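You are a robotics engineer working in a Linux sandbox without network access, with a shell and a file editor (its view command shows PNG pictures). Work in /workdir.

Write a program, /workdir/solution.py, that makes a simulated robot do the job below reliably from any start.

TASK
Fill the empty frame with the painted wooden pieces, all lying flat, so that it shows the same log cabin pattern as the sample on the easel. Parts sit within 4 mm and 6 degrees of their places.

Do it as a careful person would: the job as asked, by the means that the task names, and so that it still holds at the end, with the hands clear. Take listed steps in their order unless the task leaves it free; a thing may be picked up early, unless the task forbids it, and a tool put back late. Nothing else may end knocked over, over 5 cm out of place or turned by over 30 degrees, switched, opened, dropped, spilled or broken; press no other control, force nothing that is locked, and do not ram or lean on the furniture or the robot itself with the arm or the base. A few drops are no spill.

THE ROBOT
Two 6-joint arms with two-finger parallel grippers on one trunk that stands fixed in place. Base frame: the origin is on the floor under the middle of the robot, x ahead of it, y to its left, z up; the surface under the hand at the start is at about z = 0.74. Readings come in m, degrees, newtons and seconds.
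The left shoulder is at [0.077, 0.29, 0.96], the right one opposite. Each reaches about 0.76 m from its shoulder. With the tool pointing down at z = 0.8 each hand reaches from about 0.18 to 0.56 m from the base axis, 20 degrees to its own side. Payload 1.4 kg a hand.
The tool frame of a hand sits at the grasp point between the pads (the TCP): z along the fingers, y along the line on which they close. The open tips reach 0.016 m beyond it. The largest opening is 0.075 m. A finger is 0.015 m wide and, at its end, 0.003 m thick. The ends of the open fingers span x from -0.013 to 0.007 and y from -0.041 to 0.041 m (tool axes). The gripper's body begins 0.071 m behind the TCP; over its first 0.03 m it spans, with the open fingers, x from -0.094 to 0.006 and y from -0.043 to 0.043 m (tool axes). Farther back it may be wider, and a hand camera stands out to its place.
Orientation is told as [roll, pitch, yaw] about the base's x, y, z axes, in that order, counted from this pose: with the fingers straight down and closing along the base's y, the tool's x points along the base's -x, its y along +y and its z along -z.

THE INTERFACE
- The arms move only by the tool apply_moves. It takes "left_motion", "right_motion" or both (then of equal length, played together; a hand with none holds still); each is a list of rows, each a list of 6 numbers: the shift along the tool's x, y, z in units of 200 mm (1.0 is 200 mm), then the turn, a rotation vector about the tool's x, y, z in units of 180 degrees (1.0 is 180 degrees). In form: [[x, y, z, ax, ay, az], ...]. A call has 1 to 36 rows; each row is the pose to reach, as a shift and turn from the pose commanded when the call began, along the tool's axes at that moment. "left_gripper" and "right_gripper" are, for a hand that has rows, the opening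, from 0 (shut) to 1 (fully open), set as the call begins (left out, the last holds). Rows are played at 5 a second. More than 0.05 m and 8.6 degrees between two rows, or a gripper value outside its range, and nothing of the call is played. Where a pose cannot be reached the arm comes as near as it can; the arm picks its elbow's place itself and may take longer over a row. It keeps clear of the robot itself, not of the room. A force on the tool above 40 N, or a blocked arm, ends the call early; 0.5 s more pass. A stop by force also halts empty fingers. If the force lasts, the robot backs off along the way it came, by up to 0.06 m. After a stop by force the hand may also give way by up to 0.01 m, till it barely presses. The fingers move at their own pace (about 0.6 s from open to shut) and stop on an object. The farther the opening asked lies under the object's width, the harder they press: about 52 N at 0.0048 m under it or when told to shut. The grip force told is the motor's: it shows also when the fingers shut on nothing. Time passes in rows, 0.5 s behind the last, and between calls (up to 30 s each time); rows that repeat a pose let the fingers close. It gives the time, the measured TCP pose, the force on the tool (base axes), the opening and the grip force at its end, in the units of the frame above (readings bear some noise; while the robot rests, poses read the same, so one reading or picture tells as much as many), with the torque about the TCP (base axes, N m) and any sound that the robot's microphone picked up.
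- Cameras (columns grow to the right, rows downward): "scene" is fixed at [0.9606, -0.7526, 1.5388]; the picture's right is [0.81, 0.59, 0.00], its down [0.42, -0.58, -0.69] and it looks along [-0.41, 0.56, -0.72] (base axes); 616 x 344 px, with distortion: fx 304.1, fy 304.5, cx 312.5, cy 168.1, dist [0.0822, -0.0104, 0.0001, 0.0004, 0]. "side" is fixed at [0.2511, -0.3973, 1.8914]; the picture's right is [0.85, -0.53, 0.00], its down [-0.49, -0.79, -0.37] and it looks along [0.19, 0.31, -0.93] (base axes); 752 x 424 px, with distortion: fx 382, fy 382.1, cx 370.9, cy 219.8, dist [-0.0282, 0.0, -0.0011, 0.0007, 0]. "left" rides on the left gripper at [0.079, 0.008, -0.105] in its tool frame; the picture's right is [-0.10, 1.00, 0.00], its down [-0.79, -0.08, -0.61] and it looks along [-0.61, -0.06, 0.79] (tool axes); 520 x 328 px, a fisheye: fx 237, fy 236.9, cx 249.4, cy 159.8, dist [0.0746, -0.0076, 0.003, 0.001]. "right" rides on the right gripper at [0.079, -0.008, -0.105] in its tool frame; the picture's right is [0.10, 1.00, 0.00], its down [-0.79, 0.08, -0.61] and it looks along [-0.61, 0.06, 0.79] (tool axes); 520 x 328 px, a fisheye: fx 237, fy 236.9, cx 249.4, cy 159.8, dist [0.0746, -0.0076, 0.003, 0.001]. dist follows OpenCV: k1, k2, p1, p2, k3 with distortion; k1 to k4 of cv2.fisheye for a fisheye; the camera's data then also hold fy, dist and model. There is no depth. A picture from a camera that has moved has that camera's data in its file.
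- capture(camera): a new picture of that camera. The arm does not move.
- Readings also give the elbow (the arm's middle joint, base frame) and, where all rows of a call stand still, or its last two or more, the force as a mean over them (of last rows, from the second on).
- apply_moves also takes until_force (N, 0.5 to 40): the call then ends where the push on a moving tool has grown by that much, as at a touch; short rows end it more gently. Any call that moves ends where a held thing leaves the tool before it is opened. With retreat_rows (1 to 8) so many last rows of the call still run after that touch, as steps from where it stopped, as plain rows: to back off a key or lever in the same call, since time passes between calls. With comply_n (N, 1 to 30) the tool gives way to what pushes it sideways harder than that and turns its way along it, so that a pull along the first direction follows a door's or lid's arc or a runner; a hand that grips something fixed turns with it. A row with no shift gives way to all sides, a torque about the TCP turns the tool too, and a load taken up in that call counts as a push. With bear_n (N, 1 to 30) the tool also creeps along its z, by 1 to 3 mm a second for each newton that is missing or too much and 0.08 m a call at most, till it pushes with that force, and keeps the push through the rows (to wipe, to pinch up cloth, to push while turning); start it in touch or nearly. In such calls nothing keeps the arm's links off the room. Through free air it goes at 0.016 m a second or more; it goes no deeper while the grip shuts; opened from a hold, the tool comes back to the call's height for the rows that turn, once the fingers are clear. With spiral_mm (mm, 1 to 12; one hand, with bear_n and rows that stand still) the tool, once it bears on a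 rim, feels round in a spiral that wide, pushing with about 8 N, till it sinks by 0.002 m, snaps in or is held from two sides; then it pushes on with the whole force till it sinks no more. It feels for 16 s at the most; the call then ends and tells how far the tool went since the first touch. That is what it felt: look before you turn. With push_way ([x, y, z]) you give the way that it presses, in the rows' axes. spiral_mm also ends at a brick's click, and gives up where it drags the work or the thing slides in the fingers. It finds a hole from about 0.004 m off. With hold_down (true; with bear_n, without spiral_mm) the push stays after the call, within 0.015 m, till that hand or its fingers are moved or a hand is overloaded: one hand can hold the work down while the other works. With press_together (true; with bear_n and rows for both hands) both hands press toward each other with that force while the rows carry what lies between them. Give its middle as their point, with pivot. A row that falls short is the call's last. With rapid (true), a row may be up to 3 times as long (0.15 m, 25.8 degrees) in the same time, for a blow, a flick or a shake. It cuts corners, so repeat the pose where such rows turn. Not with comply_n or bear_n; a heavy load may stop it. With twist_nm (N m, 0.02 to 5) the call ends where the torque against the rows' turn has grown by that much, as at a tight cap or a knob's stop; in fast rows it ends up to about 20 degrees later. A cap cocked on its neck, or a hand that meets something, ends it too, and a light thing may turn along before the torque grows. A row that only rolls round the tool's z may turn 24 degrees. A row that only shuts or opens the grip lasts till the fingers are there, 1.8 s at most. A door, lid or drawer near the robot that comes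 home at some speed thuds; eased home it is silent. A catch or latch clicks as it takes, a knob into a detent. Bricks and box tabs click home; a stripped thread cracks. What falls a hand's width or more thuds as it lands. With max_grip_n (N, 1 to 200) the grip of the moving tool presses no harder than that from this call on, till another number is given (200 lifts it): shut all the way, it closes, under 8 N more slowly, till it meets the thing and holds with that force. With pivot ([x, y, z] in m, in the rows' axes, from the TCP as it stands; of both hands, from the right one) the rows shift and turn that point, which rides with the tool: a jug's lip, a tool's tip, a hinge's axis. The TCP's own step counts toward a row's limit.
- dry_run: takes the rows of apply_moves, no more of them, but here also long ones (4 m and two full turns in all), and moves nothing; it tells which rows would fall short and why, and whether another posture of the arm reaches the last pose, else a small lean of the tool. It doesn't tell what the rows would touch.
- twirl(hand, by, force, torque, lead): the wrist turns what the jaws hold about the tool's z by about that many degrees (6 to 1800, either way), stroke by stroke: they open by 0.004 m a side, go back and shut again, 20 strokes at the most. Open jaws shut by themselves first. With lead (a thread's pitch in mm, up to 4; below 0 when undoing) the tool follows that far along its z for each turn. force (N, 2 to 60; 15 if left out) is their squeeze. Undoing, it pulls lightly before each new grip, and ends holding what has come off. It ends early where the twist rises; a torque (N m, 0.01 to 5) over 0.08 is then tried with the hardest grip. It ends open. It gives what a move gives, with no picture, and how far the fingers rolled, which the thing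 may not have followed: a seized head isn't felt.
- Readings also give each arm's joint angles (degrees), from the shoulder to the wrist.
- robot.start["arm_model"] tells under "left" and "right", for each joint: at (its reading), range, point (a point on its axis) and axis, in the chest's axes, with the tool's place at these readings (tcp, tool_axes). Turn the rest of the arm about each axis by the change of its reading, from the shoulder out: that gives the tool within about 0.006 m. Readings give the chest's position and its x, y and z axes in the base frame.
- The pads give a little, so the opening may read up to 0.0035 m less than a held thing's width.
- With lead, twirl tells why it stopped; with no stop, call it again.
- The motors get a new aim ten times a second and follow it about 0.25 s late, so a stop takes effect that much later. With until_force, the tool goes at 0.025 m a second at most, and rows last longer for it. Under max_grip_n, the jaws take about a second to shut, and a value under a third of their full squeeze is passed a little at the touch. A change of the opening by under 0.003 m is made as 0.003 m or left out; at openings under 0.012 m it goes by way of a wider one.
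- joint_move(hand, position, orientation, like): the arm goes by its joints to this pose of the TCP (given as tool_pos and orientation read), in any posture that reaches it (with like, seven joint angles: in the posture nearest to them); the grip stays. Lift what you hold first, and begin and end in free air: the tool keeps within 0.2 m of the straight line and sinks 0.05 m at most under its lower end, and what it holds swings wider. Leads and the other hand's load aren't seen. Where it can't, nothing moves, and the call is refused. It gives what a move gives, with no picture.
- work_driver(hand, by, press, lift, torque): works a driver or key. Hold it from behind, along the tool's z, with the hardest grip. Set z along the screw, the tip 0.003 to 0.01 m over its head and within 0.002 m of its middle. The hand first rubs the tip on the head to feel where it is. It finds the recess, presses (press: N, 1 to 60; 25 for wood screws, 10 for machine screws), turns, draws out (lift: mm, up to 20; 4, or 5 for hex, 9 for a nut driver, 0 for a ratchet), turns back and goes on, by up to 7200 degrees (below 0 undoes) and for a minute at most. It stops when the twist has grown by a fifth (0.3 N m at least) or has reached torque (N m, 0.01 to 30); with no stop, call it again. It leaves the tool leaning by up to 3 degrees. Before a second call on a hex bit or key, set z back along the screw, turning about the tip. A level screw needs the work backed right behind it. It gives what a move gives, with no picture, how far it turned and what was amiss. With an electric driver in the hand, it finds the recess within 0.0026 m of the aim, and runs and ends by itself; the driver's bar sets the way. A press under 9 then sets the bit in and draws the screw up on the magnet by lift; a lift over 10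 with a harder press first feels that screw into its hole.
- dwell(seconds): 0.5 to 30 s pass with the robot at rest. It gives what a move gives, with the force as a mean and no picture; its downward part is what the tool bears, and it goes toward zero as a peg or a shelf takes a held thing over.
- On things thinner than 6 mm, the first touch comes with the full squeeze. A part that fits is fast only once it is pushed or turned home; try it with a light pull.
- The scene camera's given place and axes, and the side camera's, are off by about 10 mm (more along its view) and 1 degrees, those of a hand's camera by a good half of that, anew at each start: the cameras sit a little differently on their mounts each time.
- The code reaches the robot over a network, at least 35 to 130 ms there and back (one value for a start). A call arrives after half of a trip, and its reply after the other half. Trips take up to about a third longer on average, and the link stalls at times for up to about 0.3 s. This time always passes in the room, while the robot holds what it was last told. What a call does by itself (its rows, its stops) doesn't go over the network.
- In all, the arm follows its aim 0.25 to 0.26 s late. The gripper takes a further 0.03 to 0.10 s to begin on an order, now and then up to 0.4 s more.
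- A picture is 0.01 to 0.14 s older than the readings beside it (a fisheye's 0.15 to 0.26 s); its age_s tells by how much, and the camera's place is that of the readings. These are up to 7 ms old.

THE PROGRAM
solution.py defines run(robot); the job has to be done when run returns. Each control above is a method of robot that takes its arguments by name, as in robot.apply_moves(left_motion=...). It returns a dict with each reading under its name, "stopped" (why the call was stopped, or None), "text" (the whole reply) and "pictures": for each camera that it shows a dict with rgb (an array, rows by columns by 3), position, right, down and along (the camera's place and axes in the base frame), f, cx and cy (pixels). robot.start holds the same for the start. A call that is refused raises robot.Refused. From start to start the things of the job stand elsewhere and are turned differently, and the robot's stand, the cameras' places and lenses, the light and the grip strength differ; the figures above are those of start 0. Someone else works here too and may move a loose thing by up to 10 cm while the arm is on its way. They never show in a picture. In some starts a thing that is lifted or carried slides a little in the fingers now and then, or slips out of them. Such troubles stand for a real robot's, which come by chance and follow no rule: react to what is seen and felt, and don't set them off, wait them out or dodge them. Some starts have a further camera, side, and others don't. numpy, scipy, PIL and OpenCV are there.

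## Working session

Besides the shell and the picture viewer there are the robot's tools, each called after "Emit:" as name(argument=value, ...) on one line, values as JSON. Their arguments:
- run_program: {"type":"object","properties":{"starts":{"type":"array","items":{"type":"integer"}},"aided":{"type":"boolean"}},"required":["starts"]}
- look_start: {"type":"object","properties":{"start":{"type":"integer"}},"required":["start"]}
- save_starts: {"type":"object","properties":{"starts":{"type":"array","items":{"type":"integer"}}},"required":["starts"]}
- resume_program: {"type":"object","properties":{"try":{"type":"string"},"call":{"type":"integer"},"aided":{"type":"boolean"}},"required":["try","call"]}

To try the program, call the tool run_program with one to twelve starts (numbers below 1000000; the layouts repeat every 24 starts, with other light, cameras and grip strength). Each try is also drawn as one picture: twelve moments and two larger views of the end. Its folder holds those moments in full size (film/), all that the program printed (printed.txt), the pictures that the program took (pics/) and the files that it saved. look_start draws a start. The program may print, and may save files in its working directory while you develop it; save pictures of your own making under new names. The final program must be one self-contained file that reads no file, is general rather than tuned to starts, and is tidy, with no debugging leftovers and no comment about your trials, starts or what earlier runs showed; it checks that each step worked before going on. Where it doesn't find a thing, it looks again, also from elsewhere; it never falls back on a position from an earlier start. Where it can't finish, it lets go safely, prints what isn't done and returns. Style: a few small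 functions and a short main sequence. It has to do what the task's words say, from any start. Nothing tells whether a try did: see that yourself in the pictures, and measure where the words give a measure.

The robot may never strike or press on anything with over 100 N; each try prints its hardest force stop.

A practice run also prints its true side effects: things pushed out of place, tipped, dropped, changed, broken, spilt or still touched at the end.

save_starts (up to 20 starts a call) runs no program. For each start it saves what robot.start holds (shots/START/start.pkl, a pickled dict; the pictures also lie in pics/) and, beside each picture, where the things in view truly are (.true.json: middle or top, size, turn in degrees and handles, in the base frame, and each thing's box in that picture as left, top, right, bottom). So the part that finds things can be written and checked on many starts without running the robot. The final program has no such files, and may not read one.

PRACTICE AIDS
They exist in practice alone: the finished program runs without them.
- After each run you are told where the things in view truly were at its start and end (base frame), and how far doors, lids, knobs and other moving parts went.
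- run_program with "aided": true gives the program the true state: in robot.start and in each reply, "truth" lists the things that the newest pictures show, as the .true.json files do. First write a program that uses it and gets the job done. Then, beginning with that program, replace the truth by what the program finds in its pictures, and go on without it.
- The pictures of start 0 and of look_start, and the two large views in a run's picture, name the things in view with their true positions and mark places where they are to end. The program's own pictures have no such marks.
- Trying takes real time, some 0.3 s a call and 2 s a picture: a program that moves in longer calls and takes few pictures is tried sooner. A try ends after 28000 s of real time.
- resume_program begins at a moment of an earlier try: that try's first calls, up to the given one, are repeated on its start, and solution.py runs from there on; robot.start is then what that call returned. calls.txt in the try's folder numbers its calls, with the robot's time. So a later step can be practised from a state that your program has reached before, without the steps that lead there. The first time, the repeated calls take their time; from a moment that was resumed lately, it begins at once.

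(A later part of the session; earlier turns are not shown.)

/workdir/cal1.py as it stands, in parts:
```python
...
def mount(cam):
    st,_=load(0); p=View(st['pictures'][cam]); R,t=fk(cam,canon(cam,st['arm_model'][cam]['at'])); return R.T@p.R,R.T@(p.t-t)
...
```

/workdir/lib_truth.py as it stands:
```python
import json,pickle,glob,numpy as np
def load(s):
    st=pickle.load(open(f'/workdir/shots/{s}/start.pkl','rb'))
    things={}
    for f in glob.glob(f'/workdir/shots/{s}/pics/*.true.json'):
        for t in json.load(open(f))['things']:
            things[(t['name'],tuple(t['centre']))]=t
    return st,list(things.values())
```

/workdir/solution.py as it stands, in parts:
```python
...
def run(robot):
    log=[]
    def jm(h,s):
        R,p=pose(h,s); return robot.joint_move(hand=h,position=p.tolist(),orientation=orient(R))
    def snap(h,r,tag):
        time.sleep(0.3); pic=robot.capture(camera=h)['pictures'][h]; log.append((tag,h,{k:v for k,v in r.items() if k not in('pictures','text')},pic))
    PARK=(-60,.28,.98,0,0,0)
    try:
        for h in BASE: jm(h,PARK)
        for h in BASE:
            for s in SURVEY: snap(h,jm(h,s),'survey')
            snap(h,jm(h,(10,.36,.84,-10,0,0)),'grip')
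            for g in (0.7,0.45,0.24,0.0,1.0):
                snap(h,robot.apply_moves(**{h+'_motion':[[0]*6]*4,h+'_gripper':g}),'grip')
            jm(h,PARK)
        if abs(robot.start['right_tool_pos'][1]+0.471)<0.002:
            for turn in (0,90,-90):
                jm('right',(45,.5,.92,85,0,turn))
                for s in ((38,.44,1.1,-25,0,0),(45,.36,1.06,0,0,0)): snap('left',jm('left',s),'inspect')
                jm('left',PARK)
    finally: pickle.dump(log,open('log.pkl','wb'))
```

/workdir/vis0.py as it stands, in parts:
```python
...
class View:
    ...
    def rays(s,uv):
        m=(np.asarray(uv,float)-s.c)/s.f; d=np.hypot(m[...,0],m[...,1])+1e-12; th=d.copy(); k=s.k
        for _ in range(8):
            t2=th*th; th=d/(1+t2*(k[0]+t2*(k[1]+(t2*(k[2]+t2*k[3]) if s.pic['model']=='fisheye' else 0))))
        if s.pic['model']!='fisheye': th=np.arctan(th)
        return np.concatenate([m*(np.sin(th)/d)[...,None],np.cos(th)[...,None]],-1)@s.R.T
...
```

Emit:
run_program(starts=[0])

```text
start 0: the program crashed; ended at 64 s after 74 calls; force stops 0; side effects: none; picture: runs/012_start0/film.png
truly, at the start (base frame, m): empty frame middle [0.483, -0.151, 0.747], turned 179.0 degrees; red wooden square middle [0.427, 0.007, 0.749], turned -127.0 degrees; white wooden strip middle [0.558, -0.508, 0.749], turned -44.0 degrees; white wooden strip middle [0.505, 0.035, 0.749], turned -19.0 degrees; green wooden strip middle [0.294, 0.014, 0.749], turned 48.0 degrees; green wooden strip middle [0.46, 0.349, 0.749], turned -97.0 degrees; yellow wooden strip middle [0.327, 0.178, 0.749], turned -20.0 degrees; yellow wooden strip middle [0.526, -0.399, 0.749], turned -106.0 degrees; blue wooden strip middle [0.605, 0.385, 0.749], turned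 80.0 degrees; blue wooden strip middle [0.424, -0.347, 0.749], turned 69.0 degrees; pink wooden strip middle [0.691, -0.086, 0.749], turned -43.0 degrees; pink wooden strip middle [0.547, -0.611, 0.749], turned 128.0 degrees; purple wooden strip middle [0.548, 0.163, 0.749], turned 116.0 degrees; purple wooden strip middle [0.692, -0.181, 0.749], turned -9.0 degrees; cream wooden strip middle [0.69, 0.155, 0.749], turned -153.0 degrees; cream wooden strip middle [0.57, -0.3, 0.749], turned -6.0 degrees
truly, at the end (base frame, m): empty frame middle [0.483, -0.151, 0.747], turned 179.0 degrees; red wooden square middle [0.427, 0.007, 0.749], turned -127.0 degrees; white wooden strip middle [0.558, -0.508, 0.749], turned -44.0 degrees; white wooden strip middle [0.505, 0.035, 0.749], turned -19.0 degrees; green wooden strip middle [0.294, 0.014, 0.749], turned 48.0 degrees; green wooden strip middle [0.46, 0.349, 0.749], turned -97.0 degrees; yellow wooden strip middle [0.327, 0.178, 0.749], turned -20.0 degrees; yellow wooden strip middle [0.526, -0.399, 0.749], turned -106.0 degrees; blue wooden strip middle [0.605, 0.385, 0.749], turned 80.0 degrees; blue wooden strip middle [0.424, -0.347, 0.749], turned 69.0 degrees; pink wooden strip middle [0.691, -0.086, 0.749], turned -43.0 degrees; pink wooden strip middle [0.547, -0.611, 0.749], turned 128.0 degrees; purple wooden strip middle [0.548, 0.163, 0.749], turned 116.0 degrees; purple wooden strip middle [0.692, -0.181, 0.749], turned -9.0 degrees; cream wooden strip middle [0.69, 0.155, 0.749], turned -153.0 degrees; cream wooden strip middle [0.57, -0.3, 0.749], turned -6.0 degrees
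Traceback (most recent call last):
  File "solution.py", line 69, in run
    for s in ((38,.44,1.1,-25,0,0),(45,.36,1.06,0,0,0)): snap('left',jm('left',s),'inspect')
                                                                     ~~^^^^^^^^^^
  File "solution.py", line 54, in jm
    R,p=pose(h,s); return robot.joint_move(hand=h,position=p.tolist(),orientation=orient(R))
                          ~~~~~~~~~~~~~~~~^^^^^^^^^^^^^^^^^^^^^^^^^^^^^^^^^^^^^^^^^^^^^^^^^^
Refused: it found no way there; nothing moved
```

```bash
cd /workdir; python -c "
import cv2,pickle,numpy as np
L=pickle.load(open('runs/012_start0/log.pkl','rb'))
G=[l for l in L if l[0]=='grip' and l[1]=='right']
print([l[2]['right_gripper_width'] for l in G])
o=[]
for l in (G[0],G[2],G[3],G[4]):
  im=l[3]['rgb'][100:328,30:450,::-1]
  o.append(cv2.resize((255*(im/255.)**0.45).astype(np.uint8),None,fx=2,fy=2,interpolation=cv2.INTER_CUBIC))
cv2.imwrite('v/a.png',np.vstack([np.hstack(o[:2]),np.hstack(o[2:])]))
S=[cv2.resize(l[3]['rgb'][:,:,::-1],None,fx=0.7,fy=0.7,interpolation=cv2.INTER_AREA) for l in L if l[0]=='survey' and l[1]=='right']; S.append(S[0]*0)
cv2.imwrite('v/b.png',np.vstack([np.hstack(S[i:i+4]) for i in (0,4,8)]))"
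```

```text
[0.0749, 0.0529, 0.0338, 0.018, 0.0, 0.0749]
```

View /workdir/v/a.png

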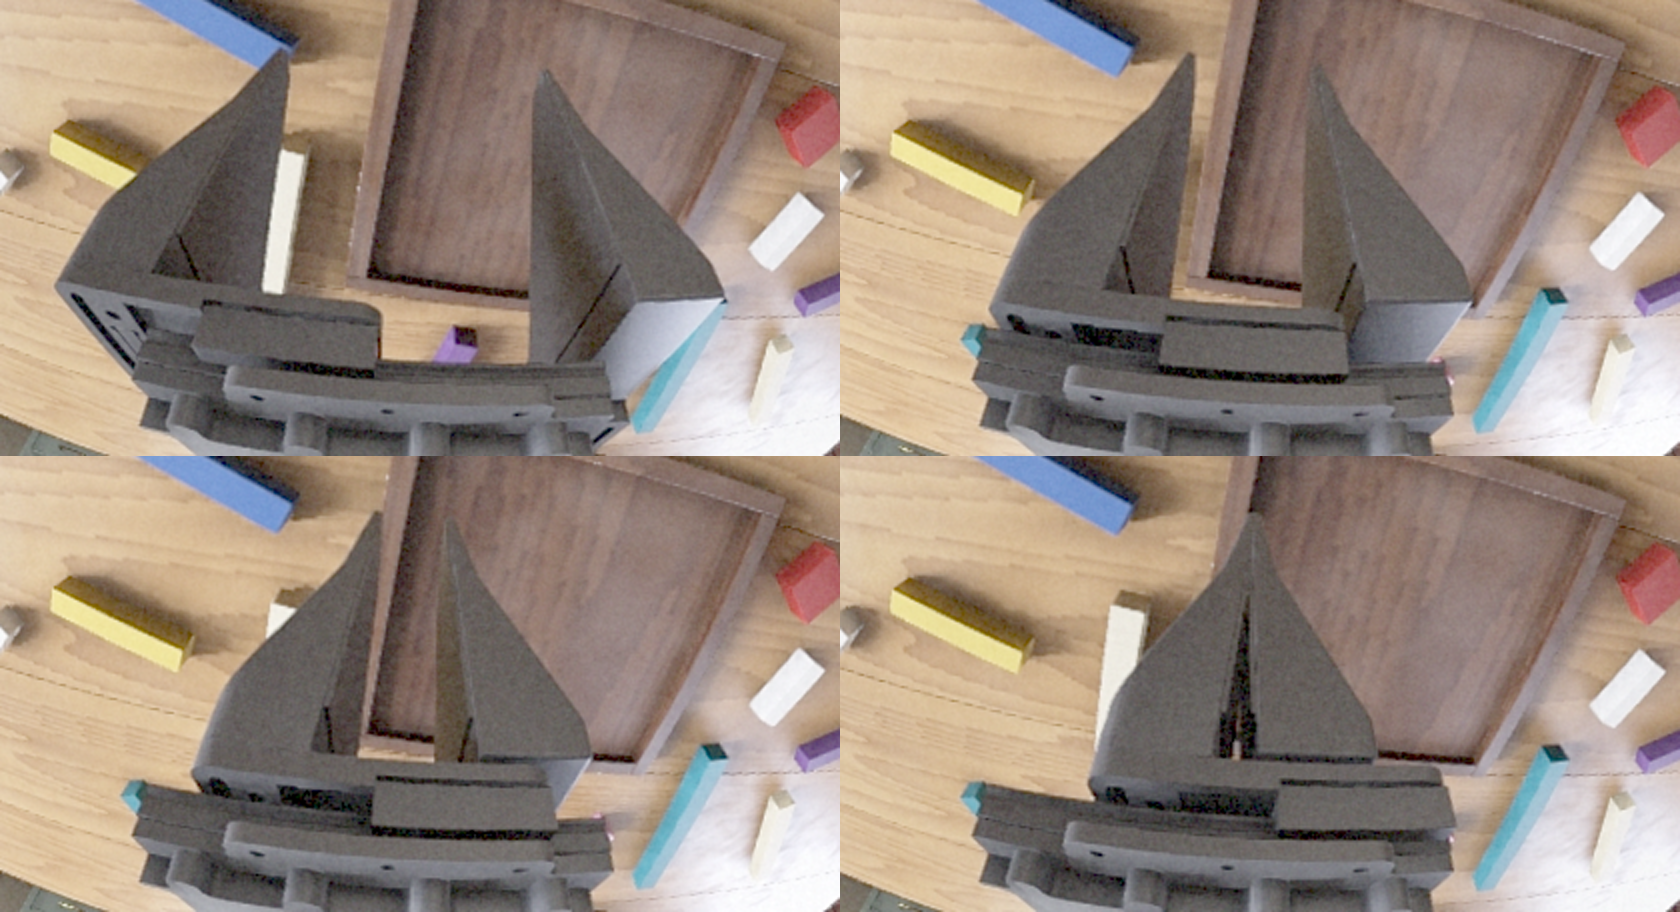

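View /workdir/v/b.png

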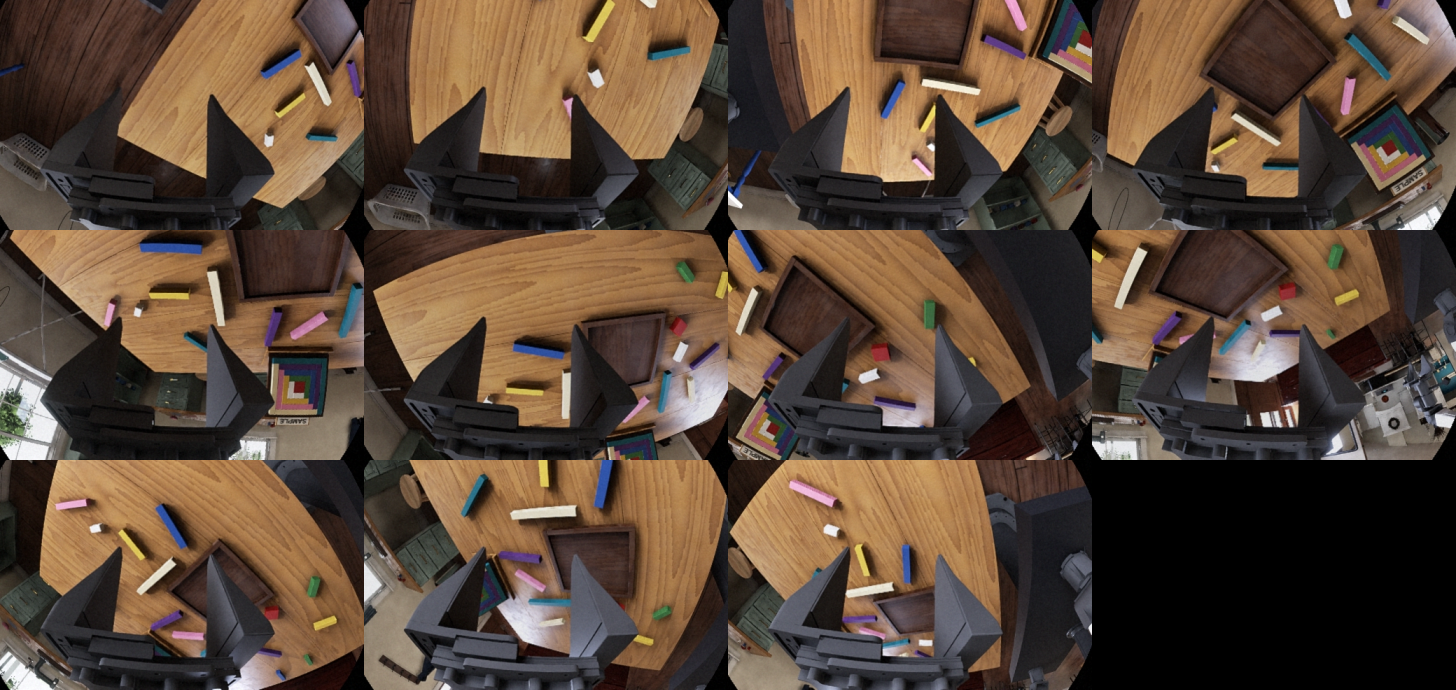

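```bash
cd /workdir; cat > tri.py <<'E'
from vis0 import *
from cal1 import mount
np.set_printoptions(precision=1,suppress=True)
L=pickle.load(open('runs/012_start0/log.pkl','rb')); G=[l for l in L if l[0]=='grip' and l[1]=='right']
v=View(G[0][3]); v.R,v.t=mount('right'); print(v.t*1e3); print(np.round(v.R,4).tolist()); print(G[0][3]['right'].tolist(),G[0][3]['position'].tolist())
W=[.0749,.0338,.018,0]
def tri(s,P):
    A=np.zeros((3,3));b=np.zeros(3)
    for w,p in zip(W,P):
        if p is None: continue
        d=v.rays(np.array([p[0]/2+30-.25,p[1]/2+100-.25])); o=v.t-[0,s*w/2,0]; M=np.eye(3)-np.outer(d,d); A+=M; b+=M@o
    return np.linalg.solve(A,b)*1e3
print('Ltip',tri(-1,[(283,50),(350,52),(378,54),(411,56)]))
print('Rtip',tri(1,[(545,68),(476,63),(447,62),(416,57)]))
print('Lknee',tri(-1,[(235,103),(315,108),(348,110),(387,113)]))
print('Rknee',tri(1,[(588,137),(512,128),(478,126),(442,120)]))
print('Lsh',tri(-1,[(97,218),(188,228),(228,232),(281,236)]))
print('Rsh',tri(1,[(712,262),(620,262),(581,262),(530,262)]))
print('Lbo',tri(-1,[(57,282),(150,308),(192,317),(250,324)]))
print('Rbo',tri(1,[(723,300),(630,302),(591,301),(538,304)]))
print('Lbi',tri(-1,[(150,273),(263,291),(312,296),(376,302)]))
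print('Rbi',tri(1,[(637,301),(523,301),(478,300),(418,301)]))
print('rack',tri(-1,[(378,312),(503,316),(553,320),(608,322)]))
print('Lline top',tri(-1,[(177,234),(282,245),(326,251),(382,256)]))
E
python tri.py; python - <<'E'
s=open('/workdir/solution.py').read()
i=s.index("        if abs(robot.start"); j=s.index("    finally")
open('/workdir/solution.py','w').write(s[:i]+s[j:])
E
```

```text
[  79.6   -8.2 -104.3]
[[0.0963, -0.7867, -0.6097], [0.9953, 0.0765, 0.0586], [0.0006, -0.6125, 0.7904]]
[-0.2754, 0.9613, 0.0137] [0.3555, -0.2558, 0.9584]
Ltip [ 10.5 -10.1  14. ]
Rtip [11.7 -8.4 11.6]
Lknee [ 11.4 -14.3 -14.9]
Rknee [  9.1  -0.8 -14. ]
Lsh [ 12.5 -30.  -54.7]
Rsh [ 13.   14.3 -56.2]
Lbo [ 10.2 -31.9 -70.3]
Rbo [ 10.3  15.5 -63.1]
Lbi [ 14.3 -12.2 -66.4]
Rbi [ 12.8  -4.9 -64.3]
rack [ 12.5  25.8 -67.3]
Lline top [ 12.  -12.  -55.8]
```

Emit:
run_program(starts=[2,6,9,13,15,20,23])

```text
start 2: the program ran to its end; ended at 62 s after 72 calls; force stops 0; side effects: none; picture: runs/013_start2/film.png
truly, at the start (base frame, m): empty frame middle [0.529, 0.042, 0.747], turned -88.0 degrees; red wooden square middle [0.707, 0.439, 0.749], turned -52.0 degrees; white wooden strip middle [0.281, -0.157, 0.749], turned -87.0 degrees; white wooden strip middle [0.606, 0.289, 0.749], turned -19.0 degrees; green wooden strip middle [0.589, 0.504, 0.749], turned -64.0 degrees; green wooden strip middle [0.615, 0.437, 0.749], turned -8.0 degrees; yellow wooden strip middle [0.51, 0.334, 0.749], turned -158.0 degrees; yellow wooden strip middle [0.299, -0.271, 0.749], turned 139.0 degrees; blue wooden strip middle [0.359, 0.545, 0.749], turned -90.0 degrees; blue wooden strip middle [0.308, -0.05, 0.749], turned -18.0 degrees; pink wooden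 strip middle [0.286, 0.074, 0.749], turned 132.0 degrees; pink wooden strip middle [0.581, -0.418, 0.749], turned -36.0 degrees; purple wooden strip middle [0.27, 0.31, 0.749], turned -108.0 degrees; purple wooden strip middle [0.644, -0.231, 0.749], turned -110.0 degrees; cream wooden strip middle [0.455, 0.45, 0.749], turned 119.0 degrees; cream wooden strip middle [0.47, -0.162, 0.749], turned -45.0 degrees
truly, at the end (base frame, m): empty frame middle [0.529, 0.042, 0.747], turned -88.0 degrees; red wooden square middle [0.707, 0.439, 0.749], turned -52.0 degrees; white wooden strip middle [0.281, -0.157, 0.749], turned -87.0 degrees; white wooden strip middle [0.606, 0.289, 0.749], turned -19.0 degrees; green wooden strip middle [0.589, 0.504, 0.749], turned -64.0 degrees; green wooden strip middle [0.615, 0.437, 0.749], turned -8.0 degrees; yellow wooden strip middle [0.51, 0.334, 0.749], turned -158.0 degrees; yellow wooden strip middle [0.299, -0.271, 0.749], turned 139.0 degrees; blue wooden strip middle [0.359, 0.545, 0.749], turned -90.0 degrees; blue wooden strip middle [0.308, -0.05, 0.749], turned -18.0 degrees; pink wooden strip middle [0.286, 0.074, 0.749], turned 132.0 degrees; pink wooden strip middle [0.581, -0.418, 0.749], turned -36.0 degrees; purple wooden strip middle [0.27, 0.31, 0.749], turned -108.0 degrees; purple wooden strip middle [0.644, -0.231, 0.749], turned -110.0 degrees; cream wooden strip middle [0.455, 0.45, 0.749], turned 119.0 degrees; cream wooden strip middle [0.47, -0.162, 0.749], turned -45.0 degrees

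start 6: the program ran to its end; ended at 65 s after 72 calls; force stops 0; side effects: none; picture: runs/013_start6/film.png
truly, at the start (base frame, m): empty frame middle [0.544, -0.066, 0.747], turned -90.0 degrees; red wooden square middle [0.54, 0.106, 0.749], turned 154.0 degrees; white wooden strip middle [0.461, -0.204, 0.749], turned -36.0 degrees; white wooden strip middle [0.616, 0.201, 0.749], turned -122.0 degrees; green wooden strip middle [0.406, 0.349, 0.749], turned 174.0 degrees; green wooden strip middle [0.664, 0.341, 0.749], turned 16.0 degrees; yellow wooden strip middle [0.424, 0.112, 0.749], turned 140.0 degrees; yellow wooden strip middle [0.729, -0.338, 0.749], turned 102.0 degrees; blue wooden strip middle [0.516, 0.256, 0.749], turned -15.0 degrees; blue wooden strip middle [0.394, -0.102, 0.749], turned 102.0 degrees; pink wooden strip middle [0.719, -0.203, 0.749], turned 175.0 degrees; pink wooden strip middle [0.573, -0.469, 0.749], turned 6.0 degrees; purple wooden strip middle [0.526, 0.422, 0.749], turned 127.0 degrees; purple wooden strip middle [0.765, -0.442, 0.749], turned 167.0 degrees; cream wooden strip middle [0.748, 0.242, 0.749], turned -89.0 degrees; cream wooden strip middle [0.537, -0.321, 0.749], turned 11.0 degrees
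truly, at the end (base frame, m): empty frame middle [0.544, -0.066, 0.747], turned -90.0 degrees; red wooden square middle [0.54, 0.106, 0.749], turned 154.0 degrees; white wooden strip middle [0.461, -0.204, 0.749], turned -36.0 degrees; white wooden strip middle [0.616, 0.201, 0.749], turned -122.0 degrees; green wooden strip middle [0.406, 0.349, 0.749], turned 174.0 degrees; green wooden strip middle [0.664, 0.341, 0.749], turned 16.0 degrees; yellow wooden strip middle [0.424, 0.112, 0.749], turned 140.0 degrees; yellow wooden strip middle [0.729, -0.338, 0.749], turned 102.0 degrees; blue wooden strip middle [0.516, 0.256, 0.749], turned -15.0 degrees; blue wooden strip middle [0.394, -0.102, 0.749], turned 102.0 degrees; pink wooden strip middle [0.719, -0.203, 0.749], turned 175.0 degrees; pink wooden strip middle [0.573, -0.469, 0.749], turned 6.0 degrees; purple wooden strip middle [0.526, 0.422, 0.749], turned 127.0 degrees; purple wooden strip middle [0.765, -0.442, 0.749], turned 167.0 degrees; cream wooden strip middle [0.748, 0.242, 0.749], turned -89.0 degrees; cream wooden strip middle [0.537, -0.321, 0.749], turned 11.0 degrees

start 9: the program ran to its end; ended at 63 s after 72 calls; force stops 0; side effects: none; picture: runs/013_start9/film.png
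truly, at the start (base frame, m): empty frame middle [0.55, -0.001, 0.747], turned -91.0 degrees; red wooden square middle [0.374, 0.049, 0.749], turned 144.0 degrees; white wooden strip middle [0.632, -0.154, 0.749], turned -47.0 degrees; white wooden strip middle [0.542, 0.505, 0.749], turned -32.0 degrees; green wooden strip middle [0.468, 0.265, 0.749], turned 150.0 degrees; green wooden strip middle [0.513, 0.164, 0.749], turned -96.0 degrees; yellow wooden strip middle [0.647, 0.208, 0.749], turned 56.0 degrees; yellow wooden strip middle [0.357, -0.365, 0.749], turned -58.0 degrees; blue wooden strip middle [0.424, 0.526, 0.749], turned -107.0 degrees; blue wooden strip middle [0.755, -0.24, 0.749], turned -80.0 degrees; pink wooden strip middle [0.594, -0.316, 0.749], turned 81.0 degrees; pink wooden strip middle [0.476, -0.386, 0.749], turned -81.0 degrees; purple wooden strip middle [0.349, 0.348, 0.749], turned 89.0 degrees; purple wooden strip middle [0.525, -0.338, 0.749], turned -96.0 degrees; cream wooden strip middle [0.54, 0.445, 0.749], turned 1.0 degrees; cream wooden strip middle [0.467, -0.185, 0.749], turned -162.0 degrees
truly, at the end (base frame, m): empty frame middle [0.55, -0.001, 0.747], turned -91.0 degrees; red wooden square middle [0.374, 0.049, 0.749], turned 144.0 degrees; white wooden strip middle [0.632, -0.154, 0.749], turned -47.0 degrees; white wooden strip middle [0.542, 0.505, 0.749], turned -32.0 degrees; green wooden strip middle [0.468, 0.265, 0.749], turned 150.0 degrees; green wooden strip middle [0.513, 0.164, 0.749], turned -96.0 degrees; yellow wooden strip middle [0.647, 0.208, 0.749], turned 56.0 degrees; yellow wooden strip middle [0.357, -0.365, 0.749], turned -58.0 degrees; blue wooden strip middle [0.424, 0.526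, 0.749], turned -107.0 degrees; blue wooden strip middle [0.755, -0.24, 0.749], turned -80.0 degrees; pink wooden strip middle [0.594, -0.316, 0.749], turned 81.0 degrees; pink wooden strip middle [0.476, -0.386, 0.749], turned -81.0 degrees; purple wooden strip middle [0.349, 0.348, 0.749], turned 89.0 degrees; purple wooden strip middle [0.525, -0.338, 0.749], turned -96.0 degrees; cream wooden strip middle [0.54, 0.445, 0.749], turned 1.0 degrees; cream wooden strip middle [0.467, -0.185, 0.749], turned -162.0 degrees

start 13: the program ran to its end; ended at 64 s after 72 calls; force stops 0; side effects: none; picture: runs/013_start13/film.png
truly, at the start (base frame, m): empty frame middle [0.51, -0.07, 0.747], turned -90.0 degrees; red wooden square middle [0.399, 0.356, 0.749], turned 124.0 degrees; white wooden strip middle [0.44, -0.573, 0.749], turned 152.0 degrees; white wooden strip middle [0.488, 0.146, 0.749], turned -38.0 degrees; green wooden strip middle [0.289, 0.15, 0.749], turned 64.0 degrees; green wooden strip middle [0.627, 0.361, 0.749], turned -32.0 degrees; yellow wooden strip middle [0.293, 0.061, 0.749], turned -124.0 degrees; yellow wooden strip middle [0.532, -0.511, 0.749], turned 14.0 degrees; blue wooden strip middle [0.451, 0.271, 0.749], turned -127.0 degrees; blue wooden strip middle [0.349, -0.27, 0.749], turned 41.0 degrees; pink wooden strip middle [0.362, -0.401, 0.749], turned 143.0 degrees; pink wooden strip middle [0.572, -0.443, 0.749], turned 12.0 degrees; purple wooden strip middle [0.719, 0.125, 0.749], turned -129.0 degrees; purple wooden strip middle [0.534, -0.301, 0.749], turned -18.0 degrees; cream wooden strip middle [0.463, 0.075, 0.749], turned -3.0 degrees; cream wooden strip middle [0.716, -0.254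, 0.749], turned 171.0 degrees
truly, at the end (base frame, m): empty frame middle [0.51, -0.07, 0.747], turned -90.0 degrees; red wooden square middle [0.399, 0.356, 0.749], turned 124.0 degrees; white wooden strip middle [0.44, -0.573, 0.749], turned 152.0 degrees; white wooden strip middle [0.488, 0.146, 0.749], turned -38.0 degrees; green wooden strip middle [0.289, 0.15, 0.749], turned 64.0 degrees; green wooden strip middle [0.627, 0.361, 0.749], turned -32.0 degrees; yellow wooden strip middle [0.293, 0.061, 0.749], turned -124.0 degrees; yellow wooden strip middle [0.532, -0.511, 0.749], turned 14.0 degrees; blue wooden strip middle [0.451, 0.271, 0.749], turned -127.0 degrees; blue wooden strip middle [0.349, -0.27, 0.749], turned 41.0 degrees; pink wooden strip middle [0.362, -0.401, 0.749], turned 143.0 degrees; pink wooden strip middle [0.572, -0.443, 0.749], turned 12.0 degrees; purple wooden strip middle [0.719, 0.125, 0.749], turned -129.0 degrees; purple wooden strip middle [0.534, -0.301, 0.749], turned -18.0 degrees; cream wooden strip middle [0.463, 0.075, 0.749], turned -3.0 degrees; cream wooden strip middle [0.716, -0.254, 0.749], turned 171.0 degrees

start 15: the program ran to its end; ended at 61 s after 72 calls; force stops 0; side effects: none; picture: runs/013_start15/film.png
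truly, at the start (base frame, m): empty frame middle [0.437, -0.395, 0.747], turned -134.0 degrees; red wooden square middle [0.617, -0.239, 0.749], turned 132.0 degrees; white wooden strip middle [0.312, -0.263, 0.749], turned 21.0 degrees; white wooden strip middle [0.623, -0.067, 0.749], turned 163.0 degrees; green wooden strip middle [0.718, -0.373, 0.749], turned -115.0 degrees; green wooden strip middle [0.762, -0.099, 0.749], turned -114.0 degrees; yellow wooden strip middle [0.493, -0.154, 0.749], turned -42.0 degrees; yellow wooden strip middle [0.389, -0.561, 0.749], turned 144.0 degrees; blue wooden strip middle [0.74, -0.041, 0.749], turned -124.0 degrees; blue wooden strip middle [0.132, -0.673, 0.749], turned 83.0 degrees; pink wooden strip middle [0.104, -0.485, 0.749], turned 27.0 degrees; pink wooden strip middle [0.187, -0.806, 0.749], turned -84.0 degrees; purple wooden strip middle [0.363, -0.071, 0.749], turned 163.0 degrees; purple wooden strip middle [0.199, -0.556, 0.749], turned -61.0 degrees; cream wooden strip middle [0.763, -0.222, 0.749], turned 47.0 degrees; cream wooden strip middle [0.24, -0.496, 0.749], turned -42.0 degrees
truly, at the end (base frame, m): empty frame middle [0.437, -0.395, 0.747], turned -134.0 degrees; red wooden square middle [0.617, -0.239, 0.749], turned 132.0 degrees; white wooden strip middle [0.312, -0.263, 0.749], turned 21.0 degrees; white wooden strip middle [0.623, -0.067, 0.749], turned 163.0 degrees; green wooden strip middle [0.718, -0.373, 0.749], turned -115.0 degrees; green wooden strip middle [0.762, -0.099, 0.749], turned -114.0 degrees; yellow wooden strip middle [0.493, -0.154, 0.749], turned -42.0 degrees; yellow wooden strip middle [0.389, -0.561, 0.749], turned 144.0 degrees; blue wooden strip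 middle [0.74, -0.041, 0.749], turned -124.0 degrees; blue wooden strip middle [0.132, -0.673, 0.749], turned 83.0 degrees; pink wooden strip middle [0.104, -0.485, 0.749], turned 27.0 degrees; pink wooden strip middle [0.187, -0.806, 0.749], turned -84.0 degrees; purple wooden strip middle [0.363, -0.071, 0.749], turned 163.0 degrees; purple wooden strip middle [0.199, -0.556, 0.749], turned -61.0 degrees; cream wooden strip middle [0.763, -0.222, 0.749], turned 47.0 degrees; cream wooden strip middle [0.24, -0.496, 0.749], turned -42.0 degrees

start 20: the program ran to its end; ended at 62 s after 72 calls; force stops 0; side effects: none; picture: runs/013_start20/film.png
truly, at the start (base frame, m): empty frame middle [0.594, -0.075, 0.747], turned 94.0 degrees; red wooden square middle [0.522, 0.207, 0.749], turned -14.0 degrees; white wooden strip middle [0.606, -0.551, 0.749], turned -152.0 degrees; white wooden strip middle [0.508, 0.156, 0.749], turned -5.0 degrees; green wooden strip middle [0.593, 0.251, 0.749], turned -128.0 degrees; green wooden strip middle [0.519, 0.433, 0.749], turned -1.0 degrees; yellow wooden strip middle [0.49, 0.356, 0.749], turned 64.0 degrees; yellow wooden strip middle [0.354, -0.486, 0.749], turned -117.0 degrees; blue wooden strip middle [0.437, 0.186, 0.749], turned 105.0 degrees; blue wooden strip middle [0.404, -0.131, 0.749], turned -77.0 degrees; pink wooden strip middle [0.33, -0.367, 0.749], turned -129.0 degrees; pink wooden strip middle [0.486, -0.513, 0.749], turned -71.0 degrees; purple wooden strip middle [0.351, 0.074, 0.749], turned 113.0 degrees; purple wooden strip middle [0.395, -0.271, 0.749], turned -163.0 degrees; cream wooden strip middle [0.277, 0.239, 0.749], turned 100.0 degrees; cream wooden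 strip middle [0.572, -0.231, 0.749], turned 176.0 degrees
truly, at the end (base frame, m): empty frame middle [0.594, -0.075, 0.747], turned 94.0 degrees; red wooden square middle [0.522, 0.207, 0.749], turned -14.0 degrees; white wooden strip middle [0.606, -0.551, 0.749], turned -152.0 degrees; white wooden strip middle [0.508, 0.156, 0.749], turned -5.0 degrees; green wooden strip middle [0.593, 0.251, 0.749], turned -128.0 degrees; green wooden strip middle [0.519, 0.433, 0.749], turned -1.0 degrees; yellow wooden strip middle [0.49, 0.356, 0.749], turned 64.0 degrees; yellow wooden strip middle [0.354, -0.486, 0.749], turned -117.0 degrees; blue wooden strip middle [0.437, 0.186, 0.749], turned 105.0 degrees; blue wooden strip middle [0.404, -0.131, 0.749], turned -77.0 degrees; pink wooden strip middle [0.33, -0.367, 0.749], turned -129.0 degrees; pink wooden strip middle [0.486, -0.513, 0.749], turned -71.0 degrees; purple wooden strip middle [0.351, 0.074, 0.749], turned 113.0 degrees; purple wooden strip middle [0.395, -0.271, 0.749], turned -163.0 degrees; cream wooden strip middle [0.277, 0.239, 0.749], turned 100.0 degrees; cream wooden strip middle [0.572, -0.231, 0.749], turned 176.0 degrees

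start 23: the program ran to its end; ended at 61 s after 72 calls; force stops 0; side effects: none; picture: runs/013_start23/film.png
truly, at the start (base frame, m): empty frame middle [0.514, -0.147, 0.747], turned -110.0 degrees; red wooden square middle [0.698, 0.181, 0.749], turned 57.0 degrees; white wooden strip middle [0.437, -0.432, 0.749], turned -46.0 degrees; white wooden strip middle [0.741, 0.114, 0.749], turned -7.0 degrees; green wooden strip middle [0.612, 0.166, 0.749], turned 164.0 degrees; green wooden strip middle [0.523, 0.366, 0.749], turned -49.0 degrees; yellow wooden strip middle [0.459, 0.385, 0.749], turned -99.0 degrees; yellow wooden strip middle [0.529, -0.452, 0.749], turned -4.0 degrees; blue wooden strip middle [0.351, 0.169, 0.749], turned -120.0 degrees; blue wooden strip middle [0.301, -0.16, 0.749], turned 29.0 degrees; pink wooden strip middle [0.434, -0.373, 0.749], turned -179.0 degrees; pink wooden strip middle [0.564, -0.587, 0.749], turned -17.0 degrees; purple wooden strip middle [0.527, 0.058, 0.749], turned 5.0 degrees; purple wooden strip middle [0.674, -0.345, 0.749], turned 172.0 degrees; cream wooden strip middle [0.487, 0.284, 0.749], turned -16.0 degrees; cream wooden strip middle [0.245, -0.434, 0.749], turned -136.0 degrees
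truly, at the end (base frame, m): empty frame middle [0.514, -0.147, 0.747], turned -110.0 degrees; red wooden square middle [0.698, 0.181, 0.749], turned 57.0 degrees; white wooden strip middle [0.437, -0.432, 0.749], turned -46.0 degrees; white wooden strip middle [0.741, 0.114, 0.749], turned -7.0 degrees; green wooden strip middle [0.612, 0.166, 0.749], turned 164.0 degrees; green wooden strip middle [0.523, 0.366, 0.749], turned -49.0 degrees; yellow wooden strip middle [0.459, 0.385, 0.749], turned -99.0 degrees; yellow wooden strip middle [0.529, -0.452, 0.749], turned -4.0 degrees; blue wooden strip middle [0.351, 0.169, 0.749], turned -120.0 degrees; blue wooden strip middle [0.301, -0.16, 0.749], turned 29.0 degrees; pink wooden strip middle [0.434, -0.373, 0.749], turned -179.0 degrees; pink wooden strip middle [0.564, -0.587, 0.749], turned -17.0 degrees; purple wooden strip middle [0.527, 0.058, 0.749], turned 5.0 degrees; purple wooden strip middle [0.674, -0.345, 0.749], turned 172.0 degrees; cream wooden strip middle [0.487, 0.284, 0.749], turned -16.0 degrees; cream wooden strip middle [0.245, -0.434, 0.749], turned -136.0 degrees
```

```bash
mkdir -p /workdir/src; cd /workdir; cat > src/a_base.py <<'E'
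"""Lay the painted pieces into the frame as a log cabin pattern.

The hand cameras calibrate the arms and keep track of the frame and the pieces.
The frame is filled from its far left corner: each piece is held by its upper
half, slid against its neighbours, let go, checked and corrected if need be.
"""
import time

import cv2
import numpy as np
from scipy.spatial.transform import Rotation

MM, DEG = 0.001, np.pi / 180
X, Y, Z = np.eye(3)

# ---------------------------------------------------------------- geometry

DOWN = np.diag([-1.0, 1.0, -1.0])
UPPER_ARM, FOREARM, ELBOW_BEND, WRIST, SHOULDER = 0.264, 0.2522, 0.24016, 0.0744, 0.02
WRIST_TO_TCP = np.array([0.044, 0.0, 0.1659])
JOINT_LOW = np.array([-140, -80, 6, -84, -84, -114]) * DEG
JOINT_HIGH = np.array([140, 114, 170, 84, 84, 114]) * DEG


def rot(axis, angle):
    """Rotation matrices about one coordinate axis."""
    angle = np.asarray(angle, float)
    i, j = (axis + 1) % 3, (axis + 2) % 3
    R = np.zeros(angle.shape + (3, 3))
    R[..., axis, axis] = 1
    R[..., i, i] = R[..., j, j] = np.cos(angle)
    R[..., j, i] = np.sin(angle)
    R[..., i, j] = -R[..., j, i]
    return R


def euler(angles):
    return rot(2, angles[..., 2]) @ rot(1, angles[..., 1]) @ rot(0, angles[..., 0])


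def angles_of(R):
    return Rotation.from_matrix(R).as_euler("xyz")


def apply(R, v):
    return np.einsum("...ij,...j->...i", R, v)


def unapply(R, v):
    return np.einsum("...ji,...j->...i", R, v)


def norm(v):
    return np.sqrt((v * v).sum(-1))


def wrap(angle, period=2 * np.pi):
    return (angle + period / 2) % period - period / 2


def grid(*axes):
    """All combinations of the given values, one to a row."""
    return np.stack(np.meshgrid(*axes, indexing="ij"), -1).reshape(-1, len(axes)).astype(float)


def forward(q):
    """Tool pose of an ideal arm, seen from its base."""
    upper = q[..., 1]
    fore = upper + q[..., 2] - ELBOW_BEND
    pitch = upper + q[..., 2] + q[..., 3]
    out = SHOULDER + UPPER_ARM * np.sin(upper) + FOREARM * np.sin(fore) + WRIST * np.sin(pitch)
    up = UPPER_ARM * np.cos(upper) + FOREARM * np.cos(fore) + WRIST * np.cos(pitch)
    R = rot(2, q[..., 0]) @ rot(1, pitch) @ rot(0, q[..., 4]) @ rot(2, q[..., 5])
    wrist = np.stack([out * np.cos(q[..., 0]), out * np.sin(q[..., 0]), up], -1)
    return R, wrist + R @ WRIST_TO_TCP


def inverse(R, p):
    """Joint angles of an ideal arm; out of reach, the elbow is past its limit."""
    wrist = p - R @ WRIST_TO_TCP
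    swing = np.arctan2(wrist[..., 1], wrist[..., 0])
    M = rot(2, -swing) @ R
    pitch = np.arctan2(M[..., 0, 2], M[..., 2, 2]) % (2 * np.pi)
    out = norm(wrist[..., :2]) - SHOULDER - WRIST * np.sin(pitch)
    up = wrist[..., 2] - WRIST * np.cos(pitch)
    cosine = (out**2 + up**2 - UPPER_ARM**2 - FOREARM**2) / (2 * UPPER_ARM * FOREARM)
    bend = np.arccos(np.clip(cosine, -1, 1))
    upper = np.arctan2(out, up) - np.arctan2(FOREARM * np.sin(bend), UPPER_ARM + FOREARM * np.cos(bend))
    elbow = bend + ELBOW_BEND
    lean = -np.arcsin(np.clip(M[..., 1, 2], -1, 1))
    roll = np.arctan2(M[..., 1, 0], M[..., 1, 1])
    return np.stack([swing, upper, elbow, pitch - upper - elbow, lean, roll], -1)


E
cat > tri2.py <<'E'
exec(open('tri.py').read().split("print('Ltip'")[0])
for p,dy in (((289,65),0),((286,110),0),((278,160),0.001),((270,220),0.002),((262,292),0.003)):
    d=v.rays(np.array([p[0]/2+30-.25,p[1]/2+100-.25])); y=-.03745-.0092-dy; print((v.t+d*(y-v.t[1])/d[1])*1e3-[4.5,-9.2,-3])
for p,dy in (((536,90),0),((531,130),0),((531,200),0.001),((530,280),0.002),((529,362),0.003)):
    d=v.rays(np.array([p[0]/2+30-.25,p[1]/2+100-.25])); y=.03745-.0092+dy; print((v.t+d*(y-v.t[1])/d[1])*1e3-[4.5,-9.2,-3])
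for p in ((378,312),(378,364),(135,380),(610,368),(628,420),(140,425)):
    d=v.rays(np.array([p[0]/2+30-.25,p[1]/2+100-.25])); print(p,[(v.t+d*(z-0.003-v.t[2])/d[2])*1e3-[4.5,-9.2,-3] for z in(-0.065,-0.075)])
E
python tri2.py | tail -16
```

```text
[ -1.  -37.5  18.9]
[-12.4 -37.5  11.3]
[-23.5 -38.5   0.7]
[-36.5 -39.5 -12.1]
[-51.6 -40.5 -28.3]
[-0.8 37.4 15.5]
[-11.9  37.4  10.1]
[-26.5  38.5  -5.3]
[-42.5  39.5 -23.3]
[-57.5  40.4 -42.9]
(378, 312) [array([  9.5,  -2.1, -65. ]), array([ 27.6,  -1.2, -75. ])]
(378, 364) [array([-10.5,  -2.1, -65. ]), array([ 13.1,  -1.3, -75. ])]
(135, 380) [array([-43.2, -64.9, -65. ]), array([-10.6, -46.8, -75. ])]
(610, 368) [array([-11.6,  43.4, -65. ]), array([ 12.3,  31.7, -75. ])]
(628, 420) [array([-49.5,  63.9, -65. ]), array([-15.2,  46.6, -75. ])]
(140, 425) [array([-94.9, -86. , -65. ]), array([-48.1, -62. , -75. ])]
```

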